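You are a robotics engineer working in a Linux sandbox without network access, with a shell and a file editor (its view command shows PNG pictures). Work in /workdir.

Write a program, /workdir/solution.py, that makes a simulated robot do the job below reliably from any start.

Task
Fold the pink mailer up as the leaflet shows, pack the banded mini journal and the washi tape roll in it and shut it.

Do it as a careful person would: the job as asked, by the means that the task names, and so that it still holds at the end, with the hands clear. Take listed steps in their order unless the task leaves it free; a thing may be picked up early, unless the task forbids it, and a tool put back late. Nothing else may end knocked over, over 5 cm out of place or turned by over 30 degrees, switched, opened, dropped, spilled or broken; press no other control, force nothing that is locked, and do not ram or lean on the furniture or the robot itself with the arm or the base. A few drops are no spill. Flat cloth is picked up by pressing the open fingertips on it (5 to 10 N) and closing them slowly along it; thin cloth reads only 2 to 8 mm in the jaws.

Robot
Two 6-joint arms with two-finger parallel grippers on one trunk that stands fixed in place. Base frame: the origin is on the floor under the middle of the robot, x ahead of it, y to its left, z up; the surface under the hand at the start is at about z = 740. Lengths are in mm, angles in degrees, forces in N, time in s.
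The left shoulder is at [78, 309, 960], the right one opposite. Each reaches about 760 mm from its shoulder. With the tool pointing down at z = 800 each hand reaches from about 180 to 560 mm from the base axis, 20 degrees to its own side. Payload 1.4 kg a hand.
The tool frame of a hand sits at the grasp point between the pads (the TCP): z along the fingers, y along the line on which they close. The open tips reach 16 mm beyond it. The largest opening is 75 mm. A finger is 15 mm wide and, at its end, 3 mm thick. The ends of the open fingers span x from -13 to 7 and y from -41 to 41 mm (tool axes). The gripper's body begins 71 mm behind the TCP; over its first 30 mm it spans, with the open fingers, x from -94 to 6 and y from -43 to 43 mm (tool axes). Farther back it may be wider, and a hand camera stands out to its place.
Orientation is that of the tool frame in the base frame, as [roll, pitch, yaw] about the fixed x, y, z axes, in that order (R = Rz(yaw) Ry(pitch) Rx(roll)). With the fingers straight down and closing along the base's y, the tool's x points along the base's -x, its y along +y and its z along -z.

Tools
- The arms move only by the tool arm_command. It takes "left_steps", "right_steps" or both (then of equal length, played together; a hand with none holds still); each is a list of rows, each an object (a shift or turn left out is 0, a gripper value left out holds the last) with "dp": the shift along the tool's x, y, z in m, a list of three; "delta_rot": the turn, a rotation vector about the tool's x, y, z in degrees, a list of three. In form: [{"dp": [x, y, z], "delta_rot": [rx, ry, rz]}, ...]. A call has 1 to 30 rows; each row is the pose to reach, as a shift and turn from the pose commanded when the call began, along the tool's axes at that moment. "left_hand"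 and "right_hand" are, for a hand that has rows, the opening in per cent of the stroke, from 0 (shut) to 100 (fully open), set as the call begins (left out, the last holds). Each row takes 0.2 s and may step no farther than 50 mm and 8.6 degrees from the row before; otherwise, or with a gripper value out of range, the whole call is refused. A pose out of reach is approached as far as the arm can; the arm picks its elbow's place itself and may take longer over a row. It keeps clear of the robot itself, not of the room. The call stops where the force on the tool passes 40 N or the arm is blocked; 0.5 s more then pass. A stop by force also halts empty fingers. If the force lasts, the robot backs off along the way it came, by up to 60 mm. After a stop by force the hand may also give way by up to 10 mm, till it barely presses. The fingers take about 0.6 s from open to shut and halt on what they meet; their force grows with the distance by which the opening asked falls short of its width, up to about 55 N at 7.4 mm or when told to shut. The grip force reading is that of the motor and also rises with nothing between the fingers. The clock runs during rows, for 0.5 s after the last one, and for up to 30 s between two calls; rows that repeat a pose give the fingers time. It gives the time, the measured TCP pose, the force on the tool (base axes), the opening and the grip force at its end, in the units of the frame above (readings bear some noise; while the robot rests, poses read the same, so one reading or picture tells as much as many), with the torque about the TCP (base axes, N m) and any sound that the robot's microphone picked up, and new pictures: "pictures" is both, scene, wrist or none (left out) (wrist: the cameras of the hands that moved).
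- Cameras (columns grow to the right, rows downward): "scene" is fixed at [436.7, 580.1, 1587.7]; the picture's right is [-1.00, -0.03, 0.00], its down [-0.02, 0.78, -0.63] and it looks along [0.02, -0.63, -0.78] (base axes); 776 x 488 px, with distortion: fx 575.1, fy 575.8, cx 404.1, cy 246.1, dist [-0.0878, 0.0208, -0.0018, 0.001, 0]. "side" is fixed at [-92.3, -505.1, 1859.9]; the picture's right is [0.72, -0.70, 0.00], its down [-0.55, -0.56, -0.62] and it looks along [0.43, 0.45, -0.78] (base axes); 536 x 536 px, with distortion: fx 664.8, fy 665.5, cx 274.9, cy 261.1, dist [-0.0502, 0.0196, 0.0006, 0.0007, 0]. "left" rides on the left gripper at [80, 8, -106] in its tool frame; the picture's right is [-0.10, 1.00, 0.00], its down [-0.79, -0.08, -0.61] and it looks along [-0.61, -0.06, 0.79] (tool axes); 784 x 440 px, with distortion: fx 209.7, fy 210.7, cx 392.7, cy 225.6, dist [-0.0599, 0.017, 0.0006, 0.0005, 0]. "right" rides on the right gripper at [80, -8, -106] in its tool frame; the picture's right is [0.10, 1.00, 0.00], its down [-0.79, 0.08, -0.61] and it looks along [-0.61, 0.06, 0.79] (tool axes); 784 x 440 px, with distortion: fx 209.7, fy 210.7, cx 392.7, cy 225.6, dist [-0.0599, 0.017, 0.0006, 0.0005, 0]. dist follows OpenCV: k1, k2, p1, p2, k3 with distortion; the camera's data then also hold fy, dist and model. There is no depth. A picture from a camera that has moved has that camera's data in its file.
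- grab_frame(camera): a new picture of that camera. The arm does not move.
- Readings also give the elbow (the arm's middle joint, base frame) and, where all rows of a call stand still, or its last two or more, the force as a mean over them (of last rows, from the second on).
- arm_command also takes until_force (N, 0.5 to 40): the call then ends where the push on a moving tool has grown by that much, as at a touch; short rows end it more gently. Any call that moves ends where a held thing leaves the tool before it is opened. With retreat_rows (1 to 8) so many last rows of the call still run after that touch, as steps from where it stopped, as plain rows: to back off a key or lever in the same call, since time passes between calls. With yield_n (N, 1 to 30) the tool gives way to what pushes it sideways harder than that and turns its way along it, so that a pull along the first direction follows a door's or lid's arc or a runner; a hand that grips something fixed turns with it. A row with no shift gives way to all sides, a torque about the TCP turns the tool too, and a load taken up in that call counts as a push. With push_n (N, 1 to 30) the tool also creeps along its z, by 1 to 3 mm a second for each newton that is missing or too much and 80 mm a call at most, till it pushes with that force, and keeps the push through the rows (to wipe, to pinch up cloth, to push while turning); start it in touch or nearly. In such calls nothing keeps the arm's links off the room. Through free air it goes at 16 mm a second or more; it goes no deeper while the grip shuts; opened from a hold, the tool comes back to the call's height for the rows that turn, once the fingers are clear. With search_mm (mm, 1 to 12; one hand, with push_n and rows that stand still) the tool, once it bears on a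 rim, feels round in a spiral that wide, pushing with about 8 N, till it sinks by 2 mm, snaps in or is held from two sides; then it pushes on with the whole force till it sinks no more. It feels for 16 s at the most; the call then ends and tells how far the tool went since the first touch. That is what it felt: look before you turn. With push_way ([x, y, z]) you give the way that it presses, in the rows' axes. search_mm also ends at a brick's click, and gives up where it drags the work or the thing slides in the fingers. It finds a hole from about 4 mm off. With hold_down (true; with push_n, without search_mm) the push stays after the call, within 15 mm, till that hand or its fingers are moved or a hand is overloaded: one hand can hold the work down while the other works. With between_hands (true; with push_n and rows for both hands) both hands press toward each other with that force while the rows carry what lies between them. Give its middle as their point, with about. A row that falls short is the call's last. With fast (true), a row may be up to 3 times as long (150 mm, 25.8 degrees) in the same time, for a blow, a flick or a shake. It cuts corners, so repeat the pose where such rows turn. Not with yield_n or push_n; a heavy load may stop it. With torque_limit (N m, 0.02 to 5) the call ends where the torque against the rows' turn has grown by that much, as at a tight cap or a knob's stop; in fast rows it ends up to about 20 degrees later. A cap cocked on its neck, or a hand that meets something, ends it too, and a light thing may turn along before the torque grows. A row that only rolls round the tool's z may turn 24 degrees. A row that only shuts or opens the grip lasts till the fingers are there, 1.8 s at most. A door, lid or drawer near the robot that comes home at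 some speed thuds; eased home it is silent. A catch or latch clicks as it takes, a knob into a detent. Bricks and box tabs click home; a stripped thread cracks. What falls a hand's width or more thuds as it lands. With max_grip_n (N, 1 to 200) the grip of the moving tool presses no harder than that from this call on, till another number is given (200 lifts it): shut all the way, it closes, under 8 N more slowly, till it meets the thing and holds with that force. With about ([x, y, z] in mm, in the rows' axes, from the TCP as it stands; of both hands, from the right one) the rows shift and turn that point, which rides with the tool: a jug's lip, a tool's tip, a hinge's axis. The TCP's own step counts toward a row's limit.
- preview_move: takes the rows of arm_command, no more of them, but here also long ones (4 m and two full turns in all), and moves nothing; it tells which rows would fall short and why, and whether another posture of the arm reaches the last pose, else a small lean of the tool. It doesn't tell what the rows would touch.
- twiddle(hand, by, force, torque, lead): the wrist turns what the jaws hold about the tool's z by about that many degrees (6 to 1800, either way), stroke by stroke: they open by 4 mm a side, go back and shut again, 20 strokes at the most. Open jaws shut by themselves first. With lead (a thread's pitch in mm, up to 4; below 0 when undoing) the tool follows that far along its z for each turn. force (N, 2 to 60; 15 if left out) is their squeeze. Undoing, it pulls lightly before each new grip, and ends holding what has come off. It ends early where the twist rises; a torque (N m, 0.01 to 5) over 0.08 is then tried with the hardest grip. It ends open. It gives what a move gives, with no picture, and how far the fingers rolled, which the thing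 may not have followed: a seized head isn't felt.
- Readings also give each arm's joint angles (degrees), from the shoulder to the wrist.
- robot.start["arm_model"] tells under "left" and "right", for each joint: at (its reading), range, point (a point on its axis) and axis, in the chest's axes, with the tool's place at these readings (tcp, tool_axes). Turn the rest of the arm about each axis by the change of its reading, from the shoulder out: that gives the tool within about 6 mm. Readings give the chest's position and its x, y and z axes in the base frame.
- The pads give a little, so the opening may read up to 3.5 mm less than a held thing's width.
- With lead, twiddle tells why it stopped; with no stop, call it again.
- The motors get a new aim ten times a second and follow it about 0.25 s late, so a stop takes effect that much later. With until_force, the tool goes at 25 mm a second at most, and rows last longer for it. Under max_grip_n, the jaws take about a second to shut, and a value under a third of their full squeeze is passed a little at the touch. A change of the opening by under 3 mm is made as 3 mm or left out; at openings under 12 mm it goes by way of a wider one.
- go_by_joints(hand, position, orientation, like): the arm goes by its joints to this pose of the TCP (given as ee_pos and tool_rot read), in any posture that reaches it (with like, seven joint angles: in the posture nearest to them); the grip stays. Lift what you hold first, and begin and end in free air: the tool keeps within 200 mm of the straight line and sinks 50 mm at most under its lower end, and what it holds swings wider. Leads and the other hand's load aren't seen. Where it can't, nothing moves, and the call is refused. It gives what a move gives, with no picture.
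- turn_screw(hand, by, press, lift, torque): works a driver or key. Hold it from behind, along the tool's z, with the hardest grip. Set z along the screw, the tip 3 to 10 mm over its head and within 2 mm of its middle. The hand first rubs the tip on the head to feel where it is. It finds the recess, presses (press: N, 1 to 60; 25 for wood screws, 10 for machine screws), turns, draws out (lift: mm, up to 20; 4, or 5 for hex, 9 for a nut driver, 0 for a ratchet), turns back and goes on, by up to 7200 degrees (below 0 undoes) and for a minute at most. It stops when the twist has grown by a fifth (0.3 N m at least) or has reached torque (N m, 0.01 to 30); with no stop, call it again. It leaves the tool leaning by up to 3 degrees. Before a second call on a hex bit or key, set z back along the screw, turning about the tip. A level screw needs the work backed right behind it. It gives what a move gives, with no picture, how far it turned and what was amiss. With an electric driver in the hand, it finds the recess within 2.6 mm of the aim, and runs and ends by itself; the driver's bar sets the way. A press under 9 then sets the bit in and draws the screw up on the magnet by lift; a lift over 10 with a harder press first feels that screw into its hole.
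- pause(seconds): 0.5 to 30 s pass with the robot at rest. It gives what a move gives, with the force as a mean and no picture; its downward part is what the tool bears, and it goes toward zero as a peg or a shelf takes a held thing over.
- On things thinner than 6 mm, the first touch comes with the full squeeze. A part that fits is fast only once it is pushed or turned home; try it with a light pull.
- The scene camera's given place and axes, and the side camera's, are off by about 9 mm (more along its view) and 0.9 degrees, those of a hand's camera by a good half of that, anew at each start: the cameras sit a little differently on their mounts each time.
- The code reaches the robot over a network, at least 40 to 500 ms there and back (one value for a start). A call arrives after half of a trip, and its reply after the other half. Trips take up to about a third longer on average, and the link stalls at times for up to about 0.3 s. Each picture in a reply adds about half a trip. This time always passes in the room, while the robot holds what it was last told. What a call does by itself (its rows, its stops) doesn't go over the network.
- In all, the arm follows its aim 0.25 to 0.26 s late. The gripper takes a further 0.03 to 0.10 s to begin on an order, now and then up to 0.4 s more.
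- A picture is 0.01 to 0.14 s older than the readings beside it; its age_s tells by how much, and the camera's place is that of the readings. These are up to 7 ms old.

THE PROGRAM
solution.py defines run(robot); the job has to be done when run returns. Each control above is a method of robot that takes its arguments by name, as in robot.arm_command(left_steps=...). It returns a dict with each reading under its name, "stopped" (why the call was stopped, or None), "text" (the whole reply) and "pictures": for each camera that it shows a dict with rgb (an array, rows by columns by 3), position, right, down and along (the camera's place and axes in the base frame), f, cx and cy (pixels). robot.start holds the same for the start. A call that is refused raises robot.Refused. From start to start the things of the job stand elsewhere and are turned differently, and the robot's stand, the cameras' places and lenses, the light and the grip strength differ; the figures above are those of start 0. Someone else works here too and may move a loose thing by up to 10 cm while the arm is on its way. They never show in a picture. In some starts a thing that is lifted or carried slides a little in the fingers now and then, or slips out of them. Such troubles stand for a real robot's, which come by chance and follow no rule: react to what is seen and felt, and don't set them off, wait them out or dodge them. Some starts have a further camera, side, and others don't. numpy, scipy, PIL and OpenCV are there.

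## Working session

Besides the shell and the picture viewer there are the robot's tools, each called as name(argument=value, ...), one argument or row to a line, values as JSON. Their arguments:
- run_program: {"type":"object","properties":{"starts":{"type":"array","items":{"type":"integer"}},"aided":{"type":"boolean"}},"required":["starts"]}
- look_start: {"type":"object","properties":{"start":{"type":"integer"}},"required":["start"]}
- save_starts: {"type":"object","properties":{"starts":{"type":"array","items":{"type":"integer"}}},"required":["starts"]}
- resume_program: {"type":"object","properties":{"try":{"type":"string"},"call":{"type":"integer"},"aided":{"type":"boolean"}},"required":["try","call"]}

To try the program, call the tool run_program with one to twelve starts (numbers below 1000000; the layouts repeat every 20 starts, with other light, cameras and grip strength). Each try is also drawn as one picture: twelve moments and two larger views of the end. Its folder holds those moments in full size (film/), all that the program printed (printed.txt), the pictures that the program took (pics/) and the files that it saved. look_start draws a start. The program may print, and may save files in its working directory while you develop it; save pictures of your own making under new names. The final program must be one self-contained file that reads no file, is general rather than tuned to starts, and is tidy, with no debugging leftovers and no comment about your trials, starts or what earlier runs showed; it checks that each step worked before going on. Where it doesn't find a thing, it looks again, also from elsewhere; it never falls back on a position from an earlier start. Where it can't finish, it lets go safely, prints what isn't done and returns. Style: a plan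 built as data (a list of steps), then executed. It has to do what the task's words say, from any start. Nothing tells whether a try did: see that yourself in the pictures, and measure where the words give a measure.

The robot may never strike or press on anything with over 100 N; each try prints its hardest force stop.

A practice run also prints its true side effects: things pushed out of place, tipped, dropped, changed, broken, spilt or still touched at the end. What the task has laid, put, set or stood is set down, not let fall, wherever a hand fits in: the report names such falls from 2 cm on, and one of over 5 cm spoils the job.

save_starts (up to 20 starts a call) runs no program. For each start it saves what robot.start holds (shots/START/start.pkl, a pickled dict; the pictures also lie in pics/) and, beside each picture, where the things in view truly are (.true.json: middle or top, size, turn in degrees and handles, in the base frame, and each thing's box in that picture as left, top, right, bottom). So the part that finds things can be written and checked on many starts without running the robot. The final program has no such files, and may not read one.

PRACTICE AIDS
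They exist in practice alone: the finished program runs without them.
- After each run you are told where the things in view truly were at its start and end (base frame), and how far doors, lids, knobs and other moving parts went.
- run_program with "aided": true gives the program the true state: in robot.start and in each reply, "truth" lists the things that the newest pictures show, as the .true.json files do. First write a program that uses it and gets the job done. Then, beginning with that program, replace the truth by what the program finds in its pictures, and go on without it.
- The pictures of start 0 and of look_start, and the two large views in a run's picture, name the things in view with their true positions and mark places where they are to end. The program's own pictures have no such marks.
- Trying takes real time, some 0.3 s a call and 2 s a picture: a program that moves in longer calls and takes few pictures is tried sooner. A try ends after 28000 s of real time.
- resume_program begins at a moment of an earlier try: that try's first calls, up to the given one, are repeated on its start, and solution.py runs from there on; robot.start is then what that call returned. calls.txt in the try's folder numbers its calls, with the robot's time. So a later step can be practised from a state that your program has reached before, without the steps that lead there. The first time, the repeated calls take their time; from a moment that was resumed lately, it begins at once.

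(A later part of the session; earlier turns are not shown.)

```bash
cd /workdir && sed -n 1176,1700p solution.py | cut -c1-230
```

```text
def back_off(T, distance):
    return T @ shift(z=-distance)


def down(force):
    return np.array([0, 0, -force])


class Bench:
    """The robot, and what it knows of the table before it."""

    def __init__(self, robot):
        self.rig = Rig(robot)
        self.eyes = Eyes(self.rig)
        self.box = self.seen = Mailer(np.eye(4))
        self.fixtures, self.grips, self.pins, self.clicks_before = {}, {}, set(), {}
        self.hold = self.taken = None
        self.chance = np.random.default_rng(0)

    def level(self):
        return on_table(*place_of(self.box.frame))

    def room(self, points, names=FIXTURES):
        """How far points are from the order board with its items, and from the leaflet."""
        room = np.full(np.shape(points)[:-1], 500.0)
        for name in set(names) & set(self.fixtures):
            room = np.minimum(room, off_block(apply(inv(self.fixtures[name] @ FIXTURES[name][0]), points), FIXTURES[name][1]))
        return room

    def obstacles(self, names=FIXTURES):
        """A function that tells how far points are from the mailer and from these fixtures."""
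        card = cKDTree(self.box.dots())
        return lambda points: np.minimum(card.query(points)[0], self.room(points, names))

    def reach(self, hand, pose, width=None):
        self.rig.travel(hand, pose, self.obstacles(), width)

    def approach(self, hand, pose, width=None):
        """Reach a pose that depends on the mailer and look from there, till the mailer is where it was thought to be."""
        for _ in range(3):
            aimed = pose()
            self.reach(hand, aimed, width)
            self.look(hand)
            if np.linalg.norm(gap(aimed, pose())) < 20:
                return
            if not self.clear(hand):
                self.draw_back(hand)
                self.look(hand)
        raise Trouble('the mailer does not stay in place')

    def clear(self, hand):
        return self.rig.clearance(hand, [inverse(hand, self.rig[hand].pose)[0]], self.obstacles()).min() > 10

    def draw_back(self, hand):
        T = self.rig[hand].pose
        way = [back_off(T, 45), shift(z=35) @ back_off(T, 45)]
        self.go(hand, *[pose if leeway(hand, [pose]) > 0 else shift(z=20) @ T for pose in way], speed=60)

    def swung(self, hand, T):
        """The pose turned about the vertical through the fingertips by as little as brings it well within reach."""
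        tip, angles = shift(*apply(T, TIP)), np.arange(-14, 15)
        poses = np.array([tip @ rot(z=angle) @ inv(tip) @ T for angle in angles])
        return poses[np.argmax(np.minimum(leeways(hand, poses), 8) - np.abs(angles) / 4)]

    def go(self, hand, *waypoints, **options):
        return self.rig.move({hand: list(waypoints)}, **options)

    def park(self, hand, distance=190):
        """Wait beside the mailer, with the camera on it."""
        y = np.clip(self.box.frame[1, 3] - SIDE[hand] * distance, -330, 470)
        self.reach(hand, tip_at((np.interp(y, (380, 470), (355, 300)), y, TABLE + 150), rot(x=10 * SIDE[hand]) @ DOWN))

    def fast_sides(self):
        """The sides whose tabs have been heard to click since their rolling began."""
        return [side for side, clicks in self.clicks_before.items() if self.rig.clicks > clicks]

    def look(self, hand=None):
        """See how the mailer stands and is folded; the camera of the hand that is to work on it counts most."""
        views = self.eyes.views(trusted=hand)
        aloft = (self.rig[hand].pose for hand, (name, _) in self.grips.items() if name not in ('lid', 'front'))
        fast = {name: angle for side in self.fast_sides() for name, angle in rolled(side).items()}
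        box = follow(self.box.folded(fast), self.seen, views, next(aloft, None), [*fast, *[name for name, _ in self.grips.values()]])
        require(support(box, views) > 0.58, 'the mailer does not look as it should')
        self.box = self.seen = box
        self.grips = {hand: (name, inv(self.box.panel(name)) @ self.rig[hand].pose) for hand, (name, _) in self.grips.items()}

    def spot(self, name, seek, middle, step):
        """The frame of a thing that seek(views) finds near middle; if need be the right hand looks from further places."""
        earlier = []
        for x, y in middle + step * np.array([(0, 0), (1, 0), (-1, 0), (0, -1), (0, 1)]):
            lean = np.interp(x, (300, 600), (0, 30))
            self.reach('right', tip_at((np.clip(x - 10 - 3.3 * lean, 270, 480), y, TABLE + 150), rot(y=-lean) @ DOWN), STROKE)
            self.go('right', self.rig['right'].aim)
            earlier += self.eyes.views(['right'])
            score, frame = seek(earlier + self.eyes.views(self.eyes.fixed))
            if score > 0.7:
                return frame
        raise Trouble('the %s is not to be seen' % name)

    def stand(self, box, x, y, *stance):
        """The mailer at a stance, or as much to the left of it as keeps it off the order board."""
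        for aside in range(0, 31, 5):
            placed = box.placed(x, y + aside, *stance)
            if self.room(placed.dots(), ['board']).min() > 8:
                break
        return placed

    def lookouts(self, hand, count=8):
        """Unlike poses from which a hand's camera sees most of the flat mailer, in a short round."""
        chance, rim, middle, poses = self.chance, self.box.corners(), 100 - 100 * SIDE[hand], []
        for _ in range(3000):
            point = chance.uniform((280, middle - 160, TABLE + 60), (440, middle + 160, TABLE + 150))
            T = tip_at(point, rot(z=-90) @ leaning(hand, *chance.uniform((0, 0, -130), (120, 55, 60))))
            x, y, z = apply(inv(T @ self.eyes.given[hand]), rim).T
            seen = (np.abs(x) < 1.8 * z) & (np.abs(y) < z) & ((np.abs(x) > 0.55 * z) | (y < 0))
            if seen.mean() > 0.6:
                balls = apply(T, hand_shape(STROKE)[:, :3])
                if balls[:, 2].min() > TABLE + 55 and self.room(balls, ['leaflet']).min() > 60 and leeway(hand, [T]) > 9:
                    poses.append(T)
        require(len(poses) >= count, 'the %s hand cannot get a view of the mailer' % hand)
        q, chosen = np.vstack([self.rig[hand].q, inverse(hand, np.array(poses))[0]]), [0]
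        apart = np.linalg.norm(q[:, None] - q, axis=2)
        for _ in range(count):
            chosen.append(apart[chosen].min(0).argmax())
        for k in range(count):
            chosen[k + 1:] = sorted(chosen[k + 1:], key=apart[chosen[k]].__getitem__)
        return [poses[k - 1] for k in chosen[1:]]

    def sight_round(self, hand):
        """Take a hand round the flat mailer, and calibrate anew after each good picture."""
        eyes = self.eyes
        for pose in self.lookouts(hand):
            with suppress(Trouble):
                self.reach(hand, pose, STROKE)
            self.go(hand, self.rig[hand].aim)
            names = [hand] + [name for name in eyes.fixed if not eyes.sighted(name)]
            if any([eyes.sight(name, eyes.view(name), self.box) for name in names]):
                self.box = eyes.calibrate(self.box)

    def find_leaflet(self, views):
        """The leaflet stands behind the mailer and faces the robot."""
        score, frame = PATTERNS['leaflet'].seek(views, 0, (660, 150), 200, self.box)
        if score > 0.4:
            self.fixtures['leaflet'] = frame

    def survey(self):
        """Find the flat mailer and the leaflet, and calibrate the arms and cameras on the mailer."""
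        eyes = self.eyes
        eyes.reset()
        views = eyes.views()
        self.box = fit(find(self.box, views), views, flat_doubt(15, 5), (24, 16, 8, 4))[0]
        require(sum(eyes.sight(name, view, self.box) for name, view in zip([*eyes.fixed, *HANDS], views)) >= 2, 'the flat mailer is not to be seen')
        self.find_leaflet(views)
        for hand in HANDS[::-1]:
            self.box = eyes.calibrate(self.box)
            self.park(OTHER[hand], 400)
            for _ in range(3):
                if eyes.sighted(hand) < 7:
                    self.sight_round(hand)
            require(eyes.sighted(hand) >= 5, 'the %s camera saw too little of the mailer' % hand)
        eyes.fixed = {name: pose for name, pose in eyes.fixed.items() if eyes.sighted(name)}
        require(eyes.fixed, 'no fixed camera shows the mailer')
        self.park('left', 400)
        self.fixtures['board'] = self.spot('order board', lambda views: PATTERNS['board'].seek(views, 4, (400, -150), 260, self.box), (410, -210), 110)
        views = eyes.views()
        require(max(support(self.box, [view]) for view in views) > 0.6, 'the mailer was moved while it was being measured')
        self.seen, eyes.calibrated = self.box, True
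        self.find_leaflet(views)


# ---------------------------------------------------------------- handling the card

WALL = 57.9
SCOOP_PLACE, SCOOP_PIN = (350, 130, -112), (10, -10, 110, 35, 15)


def flap_grip(side, lean=18, ahead=25, depth=20):
    """A grip on a side's inner wall, ahead of its middle, with the camera to the front."""
    return side + ' inner', tip_at((SIDE[side] * ahead, 56.9 - depth, 0), upright(0, lean, SIDE[side]))


def ear_grip(side, wall, lean, height=32, depth=20):
    """A grip on an ear, from its free end, with the camera toward the wall's foot."""
    top = SIDE[side] * (1 if wall == 'front' else -1)
    return '%s %s ear' % (side, wall), tip_at((top * height, 48 - depth, 0), upright(0, -lean, -top))


def on_lid(name, along, lid, flap=0):
    """A point on the outside of the lid or its tuck flap at these angles, in the mailer's frame."""
    return apply(Mailer(shift()).folded({'back': 90, 'lid': lid, 'flap': flap}).panel(name), (15, along, -FACE))


LID_GRIP = 'lid', tip_at((-55, 78, 0), upright(0, -32, 1))
FRONT_GRIP = 'front', tip_at((40, 35, 0), upright(0, 8, 1))
TUCK_GRIP = 'flap', tip_at((35, 32, 0), upright(0, 40, 1))


# How far each ear is swept and at what height; then, at three angles, the hand's heading, lean and spin.
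EAR_SWEEPS = {
    'right back ear': (146, 15, (20, 115, 165), (86, 40, 30), (47, 42, 42), (-90, -80, -85)),
    'right front ear': (137, 15, (20, 115, 165), (78, 80, 105), (44, 42, 35), (0, -35, -75)),
    'left back ear': (146, 30, (0, 75, 145), (103, 50, 26), (32, 44, 47), (-102, -78, -78)),
    'left front ear': (142, 30, (0, 75, 145), (1, 29, 73), (20, 48, 57), (-91, -33, -45))}

WING_SWEEPS = {'right': ((98, 59, 62), (62, 42, 52), (-115, -122, -128)), 'left': ((102, 62, 46), (37, 45, 48), (-101, -116, -113))}


class FlapEdge:
    """Tool poses at the free edge of a side flap that lies flat, about the two creases at its top."""
    RADIUS, JAWS = 60.4, 44

    def __init__(self, frame, side):
        self.side, self.frame = SIDE[side], Mailer(frame).hinge(side + ' inner') @ shift(y=-3.5)

    def pad(self, width=JAWS):
        return TIP - [0, self.side * width / 2, 0]

    def finger(self, point, force, slope, width):
        turn = rot(z=-self.side * np.interp(slope, [55, 75], [0, 12])) @ upright(slope, 18, self.side)
        return pushing(self.frame @ tip_at(point, turn, self.pad(width)[1]), self.frame[:3, :3] @ force, self.pad(width))

    def beside(self, out, up, thrust=0, press=0):
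        """The outer pad on the table beside the edge, or so far from there."""
        return self.finger((25 * self.side, self.RADIUS + out, up - 2.5), (0, -thrust, -press), 83, self.JAWS)

    def bearing(self, angle, slope, sunk, thrust, width=JAWS):
        """The outer pad bearing the edge, which is raised by angle and has slid up the pad by sunk."""
        spring = 1.2 + 130 * np.radians(min(angle, 11 + 0.45 * angle)) / self.RADIUS
        force = polar(0, spring if thrust else 1, angle + 90) - polar(0, thrust, angle)
        return self.finger(polar(25 * self.side, self.RADIUS, angle) - polar(0, sunk, slope), force, slope, width)

    def under(self, pose):
        return np.hypot(*apply(inv(self.frame) @ pose, self.pad())[1:]) < self.RADIUS - 7


class SideFlap:
    """Tool poses at a side flap, given in its cross-section: outward and upward from the foot of its outer wall."""

    def __init__(self, box, side):
        self.side, self.frame = SIDE[side], box.hinge(side + ' outer')

    def jaws(self, tip, slope, width, force=(0, 0), ahead=None, pinch=0):
        """The inner fingertip at tip, the fingers rising from it at slope; with pinch, that tip bears on the
        inner wall's foot and the other finger on the outer wall's top."""
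        pad = TIP + [0, self.side * width / 2, 0]
        turn = upright(slope, np.interp(slope, [25, 50], [10, 31]), self.side)
        ahead = ahead or np.interp(tip[1], [10, 45], [16, 27])
        T, push = pushing(self.frame @ tip_at((self.side * ahead, *tip), turn, pad[1]), self.frame[:3, :3] @ (0, *force), pad)
        return T, push + np.r_[0, 0, 0, self.frame[:3, 0] * 45 * pinch]

    def astride(self, outer, top, inner, inside, outside, force=0, aside=0):
        """A fingertip on the inner wall and one on the outer, so far from their top, with the creases at these angles."""
        knee = polar(0, WALL, outer) + polar(0, 6.9, outer + top)
        a = (knee + polar(0, inside, outer + top + inner) + polar(0, 1.5, outer + top + inner - 90))[1:]
        span = (polar(0, WALL - outside, outer) + polar(0, 1.5, outer - 90))[1:] - a
        width = np.linalg.norm(span)
        return self.jaws(a + (aside, 0), 90 + np.degrees(np.arctan2(*span[::-1])), width, polar(0, force, outer + 90)[1:]), width


# An item's faces and width; the turns at which it is gripped, how far askew, how far behind its middle and how hard;
# its place across the floor; and the colour that it shows there, over at least so many square mm.
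Item = namedtuple('Item', 'faces width turns skews offset squeeze place colour area')
ITEMS = {'tape': Item(['tape'], 42, range(0, 360, 15), [0], 5, 10, 32, sky_blue, 70),
         'journal': Item(['cover', 'back cover'], 53, (0, 180), range(-24, 25, 6), 23, 35, -26, plain, 1600)}

# For a wall: the stances on the way to its ear, the lean and skew of the bite, the stance of the twist and those after it.
TWISTS = {'back': ([(360, 220, -98, 35)], 20, 18, (357, 130, -98, 5, -7, 86), [(360, 220, -98, 35)]),
          'front': ([(378, 222, -80, 0, 0, 15), (376, 225, -62, -33)], 40, 8, (340, 115, -101, 20, 5, 115), [(375, 205, -90, 0, 0, 30), (375, 205, -90)])}


class Job(Bench):
    def insist(self, hand, way, within=2):
        """Press on till the fingertips are as far along way as they are aimed."""
        arm = self.rig[hand]
        for _ in range(8):
            if (apply(arm.aim, TIP) - apply(arm.pose, TIP)) @ way < within:
                return
            self.go(hand, arm.pushed(way))

    def scoop_merit(self):
        """A function that tells how easily the left flap is scooped up where the mailer has these frames."""
        frame = on_table(*SCOOP_PLACE)
        edge, (name, grip) = FlapEdge(frame, 'left'), flap_grip('left')
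        broken = Mailer(frame).folded({'left top': 94, 'left inner': 6}).panel(name) @ grip
        pin = frame @ tip_at((*SCOOP_PIN[:2], CARD), leaning('right', *SCOOP_PIN[2:4]))
        keys = {'left': [edge.beside(0, 0, 11, 4), edge.bearing(26, 72, 2, 8), edge.bearing(36, 48, 12, 4), pushing(broken, apply(rot(z=SCOOP_PLACE[2]), (10, 0, -4)))],
                'right': [pushing(pin, down(SCOOP_PIN[4]))]}
        keys = {hand: inv(frame) @ [self.rig[hand].order(*key) for key in rows] for hand, rows in keys.items()}
        return lambda frames: np.min([leeways(hand, frames[:, None] @ commands).min(1) for hand, commands in keys.items()], 0)

    def line_up(self):
        """Push the flat mailer to where its left flap can be scooped up."""
        pusher = Pusher(self.eyes.views(), self.room, self.scoop_merit())
        for count in range(12):
            self.look()
            worth = pusher.worth(self.level()[None])[0]
            attainable, push = (worth, None) if worth > 9 else pusher.first_push(self.level(), 12, SCOOP_PLACE)
            if worth > max(3.3, attainable - 3 - count / 2):
                return
            require(attainable > 3.3, 'there is no room to push the mailer within reach')
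            self.push(*push)
        raise Trouble('the mailer did not come within reach')

    def push(self, way, strides, eases):
        """Land a fingertip beside an edge of the flat mailer and slide it over the table, trailing if it can."""
        def merit(choice):
            (hand, turn), ease = choice
            ends = self.level() @ PUSH_MOTION[way, [0, strides]]
            dig = max(digging(hand, tip_at(apply(F, PUSH_POINT[way]), turn), F[:3, :3] @ PUSH_WAY[way]) for F in ends)
            return min(ease, 14) - 14 * abs(dig + 0.35)

        (hand, turn), _ = max((choice for choice in zip(PUSH_TURNS, eases) if choice[1] > 6), key=merit)

        def finger(stride, out=0, up=0, press=0, thrust=0):
            frame = self.level() @ PUSH_MOTION[way, stride]
            heading = frame[:3, :3] @ PUSH_WAY[way]
            return pushing(tip_at(apply(frame, PUSH_POINT[way]) - out * heading + (0, 0, up), turn), thrust * heading + down(press))

        self.park(OTHER[hand], 400)
        before = self.level()
        self.reach(hand, max((finger(0, 12, up)[0] for up in (40, 28, 18)), key=lambda T: min(3, leeway(hand, [T]))), 0)
        self.look(hand)
        if np.linalg.norm(gap(before, self.level())) > 12:
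            return
        self.go(hand, finger(0, 12, 10), speed=60)
        self.rig.settle(hand)
        self.go(hand, finger(0, 12), finger(0, 12, 0, 4), speed=14)
        if self.go(hand, *[finger(stride, 0, 0, 4, 3) for stride in range(strides + 1)], speed=40):
            self.rig.learn_lag(hand, 0.6)
            self.go(hand, finger(strides, 0, 0, 2, 3), speed=25)
        self.rig[hand].relax(0.3)
        T, back = self.rig[hand].pose, finger(strides, 4)[0][:3, 3] - finger(strides)[0][:3, 3]
        self.go(hand, shift(*back + (0, 0, 4)) @ T, shift(*3 * back + (0, 0, 50)) @ T, speed=60)
        self.box = Mailer(self.level() @ PUSH_MOTION[way, strides], self.box.angles)

    def eased(self, box):
        """The mailer moved aside by as little as lets the hands that hold it follow."""
        def merit(step):
            commands = {hand: self.rig[hand].order(shift(*step) @ box.panel(name) @ grip, np.zeros(6)) for hand, (name, grip) in self.grips.items()}
            return min(3, *[leeway(hand, [T]) for hand, T in commands.items()]) - np.linalg.norm(step) / 12

        if merit((0, 0)) == 3:
            return box
        step = max(product(range(-12, 31, 6), range(-16, 17, 8)), key=merit)
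        return Mailer(shift(*step) @ box.frame, box.angles)

    def bring(self, *goals, press=0, speed=110, spin=30):
        """Take the mailer through these states with the hands that hold it."""
        paths = {hand: [] for hand in self.grips}
        for goal in goals:
            ends = [gap(self.box.panel(name) @ grip, goal.panel(name) @ grip) for name, grip in self.grips.values()]
            count = 1 + int(max(max(np.linalg.norm(step[:3]) / 40, np.linalg.norm(step[3:]) / 11) for step in ends))
            for state in [self.box.toward(goal, share) for share in np.linspace(0, 1, count + 1)[1:]]:
                self.box = self.eased(state)
                for hand, (name, grip) in self.grips.items():
                    paths[hand].append(pushing(self.box.panel(name) @ grip, down(press)))
        if not self.rig.move(paths, speed=speed, spin=spin):
            name, grip = self.grips['left']
            self.box = Mailer(self.rig['left'].pose @ inv(self.box.panel(name) @ grip) @ self.box.frame, self.box.angles)
            raise Trouble('an arm was stopped with the mailer in its hand')
        self.check_grips()

    def check_grips(self):
        for hand in self.grips:
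            require(self.rig[hand].width > 1, 'the card slipped out of the %s hand' % hand)

    def bite(self, hand, name, grip, width, skew=0, run_up=45):
        """Come in along a panel, or askew to it, and close the jaws on it."""
        def poses():
            bitten = self.box.folded({name: self.box.angles[name] + skew})
            T = bitten.panel(name) @ grip
            return bitten, T, shift(*self.box.panel(name)[:3, 2] * -37 * sin(skew)) @ T

        self.approach(hand, lambda: back_off(poses()[2], run_up), width)
        bitten, T, opened = poses()
        self.go(hand, back_off(opened, run_up))
        self.rig.settle(hand)
        self.go(hand, opened, speed=50)
        self.go(hand, opened, T, width=0, max_grip_n=200, dwell=3, speed=40)
        self.box, self.grips[hand] = bitten, (name, grip)
        require(self.rig[hand].width > 1, 'the %s hand missed the %s' % (hand, name))

    def let_go(self, hand):
        T, (width, distance) = self.rig[hand].aim, (40, 70) if self.grips[hand][0] == 'lid' else (30, 45)
        self.go(hand, T, T, back_off(T, distance), width=width, speed=70)
        del self.grips[hand]

    def pin(self, hand, point, turn, force, brace=(0, 0)):
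        """Hold the mailer down with the shut fingers."""
        def pose(height):
            return self.level() @ shift(z=height) @ tip_at(point, turn)

        self.approach(hand, lambda: back_off(pose(45), 38), 0)
        self.go(hand, pose(45), pose(10), speed=70)
        self.rig.settle(hand, 1.5)
        self.go(hand, pose(-2), self.bearing_down(hand, pose(0), force, brace), speed=14)
        self.pins.add(hand)

    def bearing_down(self, hand, T, force, brace=(0, 0)):
        """A waypoint that presses down; far out, where the arm is soft, it leans outward a little."""
        outward = T[:3, 3] - [60, -300 * SIDE[hand], T[2, 3]]
        for slant in np.arange(0, 0.21, 0.04):
            push = self.level()[:3, :3] @ (*brace, -force) + outward / np.linalg.norm(outward) * slant * force
            trail = np.linalg.norm(gap(T, self.rig[hand].order(*pushing(T, push)))[:3])
            if trail < TRAIL:
                break
        return pushing(T, push * min(1, TRAIL / trail))

    def unpin(self, hand):
        T = self.rig[hand].aim
        self.go(hand, shift(z=3) @ T, back_off(shift(z=25) @ T, 45), speed=70)
        self.pins.discard(hand)

    def pin_floor(self, hand, x, y, heading, lean=35, force=17):
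        self.pin(hand, (x, y, CARD), leaning(hand, heading, lean), force, (-3 * SIDE[hand], 0))

    def pin_wall(self, hand):
        """Hold the mailer down with one fingertip on top of a side wall; the other, against the wall's outside, keeps it there."""
        def jaws(out, up):
            return SideFlap(Mailer(self.level()), hand).jaws((out - 5.2, WALL + FACE + up), 42, 10, ahead=5)[0]

        self.approach(hand, lambda: back_off(jaws(12, 30), 38), 10)
        self.go(hand, jaws(12, 30), jaws(9, 3.5), speed=70)
        self.rig.settle(hand, 1)
        self.pins.add(hand)
        for waypoints in ([jaws(-2.5, 3.5), pushing(jaws(-2.5, -1), down(4))], [self.bearing_down(hand, jaws(-1, 0), 15, (-2.5 * SIDE[hand], 0))]):
            self.go(hand, *waypoints, speed=14)
            require(self.rig[hand].pose[2, 3] > jaws(0, -6)[2, 3], 'the %s fingers slid off the wall' % hand)

    def lift_edge(self, hand, thrust, rows):
        """Land a pad beside a side flap, bear against its edge and go on through rows of bearings."""
        edge = FlapEdge(self.level(), hand)
        self.go(hand, edge.beside(6, 10), speed=50)
        self.rig.settle(hand, 1)
        self.go(hand, edge.beside(6, -1), edge.beside(6, 0, 0, 4), edge.beside(0, 0, thrust / 2.5, 4), edge.beside(0, 0, thrust, 4), speed=14)
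        for bearings in rows:
            self.go(hand, *[edge.bearing(*bearing) for bearing in bearings], speed=45)
            self.rig.learn_lag(hand, 0.5)

    def scoop(self, hand):
        """Take hold of a flat side flap: bend its edge up till it stays off the table, then slide a pad in under it."""
        arm = self.rig[hand]
        self.approach(hand, lambda: FlapEdge(self.level(), hand).beside(6, 37)[0], FlapEdge.JAWS)
        for attempt in range(6):
            edge = FlapEdge(self.level(), hand)
            if attempt % 2:
                self.lift_edge(hand, 4, [[(9, 80, 4, 4), (18, 70, 7, 3), (26, 58, 10, 3)], [(36, 48, 14, 2)]])
                if edge.under(arm.pose):
                    break
            else:
                self.lift_edge(hand, 11, [[(9, 83, 2, 8), (18, 80, 2, 8), (26, 80, 2, 8)], [(42, 78, 2, 7)], [(42 + 4 * attempt, 78, 2, 7)]])
            arm.relax()
            self.go(hand, edge.beside(12, 32), speed=50)
            self.look(hand)
        else:
            raise Trouble('the %s flap did not lift' % hand)
        for row in ((44, 48, 20, 2), (50, 52, 22, 0)):
            self.go(hand, edge.bearing(*row), speed=50)
            self.rig.learn_lag(hand, 0.6)
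        self.go(hand, edge.bearing(50, 52, 22, 0, 22), width=22)
        self.box = self.box.folded({hand + ' top': 26, hand + ' inner': 26})
        name, grip = self.grips[hand] = flap_grip(hand)
        self.go(hand, self.box.panel(name) @ grip, width=0, max_grip_n=200, dwell=3)
        arm.relax()
        require(arm.width > 1, 'the %s hand missed the flap' % hand)

    def lead_flap(self, hand, *rows, speed=50):
        """Lead the side flap in the hand through rows of its three angles, a thrust along its outer wall and a lift."""
        name, grip = self.grips[hand]
        path = []
        for outer, top, inner, thrust, lift in rows:
            self.box = self.box.folded({hand + ' outer': outer, hand + ' top': top, hand + ' inner': inner})
            T = self.box.panel(name) @ grip
            force = self.box.panel(hand + ' outer')[:3, :3] @ (0, -thrust, lift)
            path.append(pushing(T, force, apply(inv(T), self.box.panel(name)[:3, 3])))
        require(self.go(hand, *path, speed=speed), 'the %s arm was stopped at the side flap' % hand)

    def break_top(self, hand):
        """Of the two creases at a side wall's top, make the outer one give way: the thrust adds to its load."""
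        def stays_down(press, *rows):
            self.lead_flap(hand, *[(0, *row, -press) for row in rows], speed=45)
            return (apply(self.rig[hand].pose, TIP) - apply(self.rig[hand].aim, TIP))[2] < 10

        stages = [(26, 24, 0)], [(30, 24, 6), (40, 22, 10)], [(52, 18, 10), (64, 14, 10)], [(76, 11, 10), (88, 8, 10), (94, 6, 10)]
        require(any(all(stays_down(press, *rows) for rows in stages) for press in (4, 7, 10)), 'the %s outer wall rose from the table' % hand)
        self.rig.wait(10)
        self.lead_flap(hand, (0, 82, 8, 0, -1), (0, 52, 6, 0, 0))

    def lift_wall(self, hand):
        """Lift a side's outer wall by its flap, so that a finger fits under it."""
        self.lead_flap(hand, (2, 60, 8, 0, 1), (12, 60, 8, 0, 4), (26, 55, 8, 0, 4), (44, 45, 6, 0, 3))
        self.lead_flap(hand, (24, 46, 9, 0, 0))
        self.let_go(hand)

    def stand_wall(self, hand):
        """Push a side's outer wall upright with the shut fingers."""
        def finger(angle, force=0, aside=0):
            tip = (polar(0, np.interp(angle, [30, 75], [47, 43]), angle) + polar(0, 5, angle - 90))[1:] + (aside, 0)
            return SideFlap(self.box, hand).jaws(tip, np.interp(angle, [20, 90], [38, 55]), 0, polar(0, force, angle + 90)[1:], 12)

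        start = self.box.angles[hand + ' outer'] - 3
        self.reach(hand, back_off(finger(start, aside=25)[0], 30), 0)
        self.go(hand, finger(start, aside=25), speed=60)
        self.rig.settle(hand)
        for rows in (((start, 0), (30, 3), (45, 4), (60, 4)), ((75, 3), (89, 3))):
            self.go(hand, *[finger(max(angle, start), force) for angle, force in rows], speed=50)
            self.rig.learn_lag(hand, 0.4)
        for _ in range(3):
            self.go(hand, finger(89, 3), dwell=2)
            self.rig.learn_lag(hand, 0.7)
        self.rig.wait(8)
        self.rig[hand].relax()
        self.go(hand, finger(70), finger(50), finger(40, aside=25), speed=60)
        self.box = self.box.folded({hand + ' outer': 51})

    def poke_ear(self, hand, wall):
        """Sweep an ear round its upright crease with the shut fingers."""
        s, t, name = SIDE[hand], 1 if wall == 'back' else -1, '%s %s ear' % (hand, wall)
        goal, height, angles, *turns = EAR_SWEEPS[name]

        def finger(angle, radius=33, force=0):
            C = self.box.hinge(name)
            point = apply(C, polar(-s * t * height, radius, angle) - polar(0, 5, angle + 90))
```

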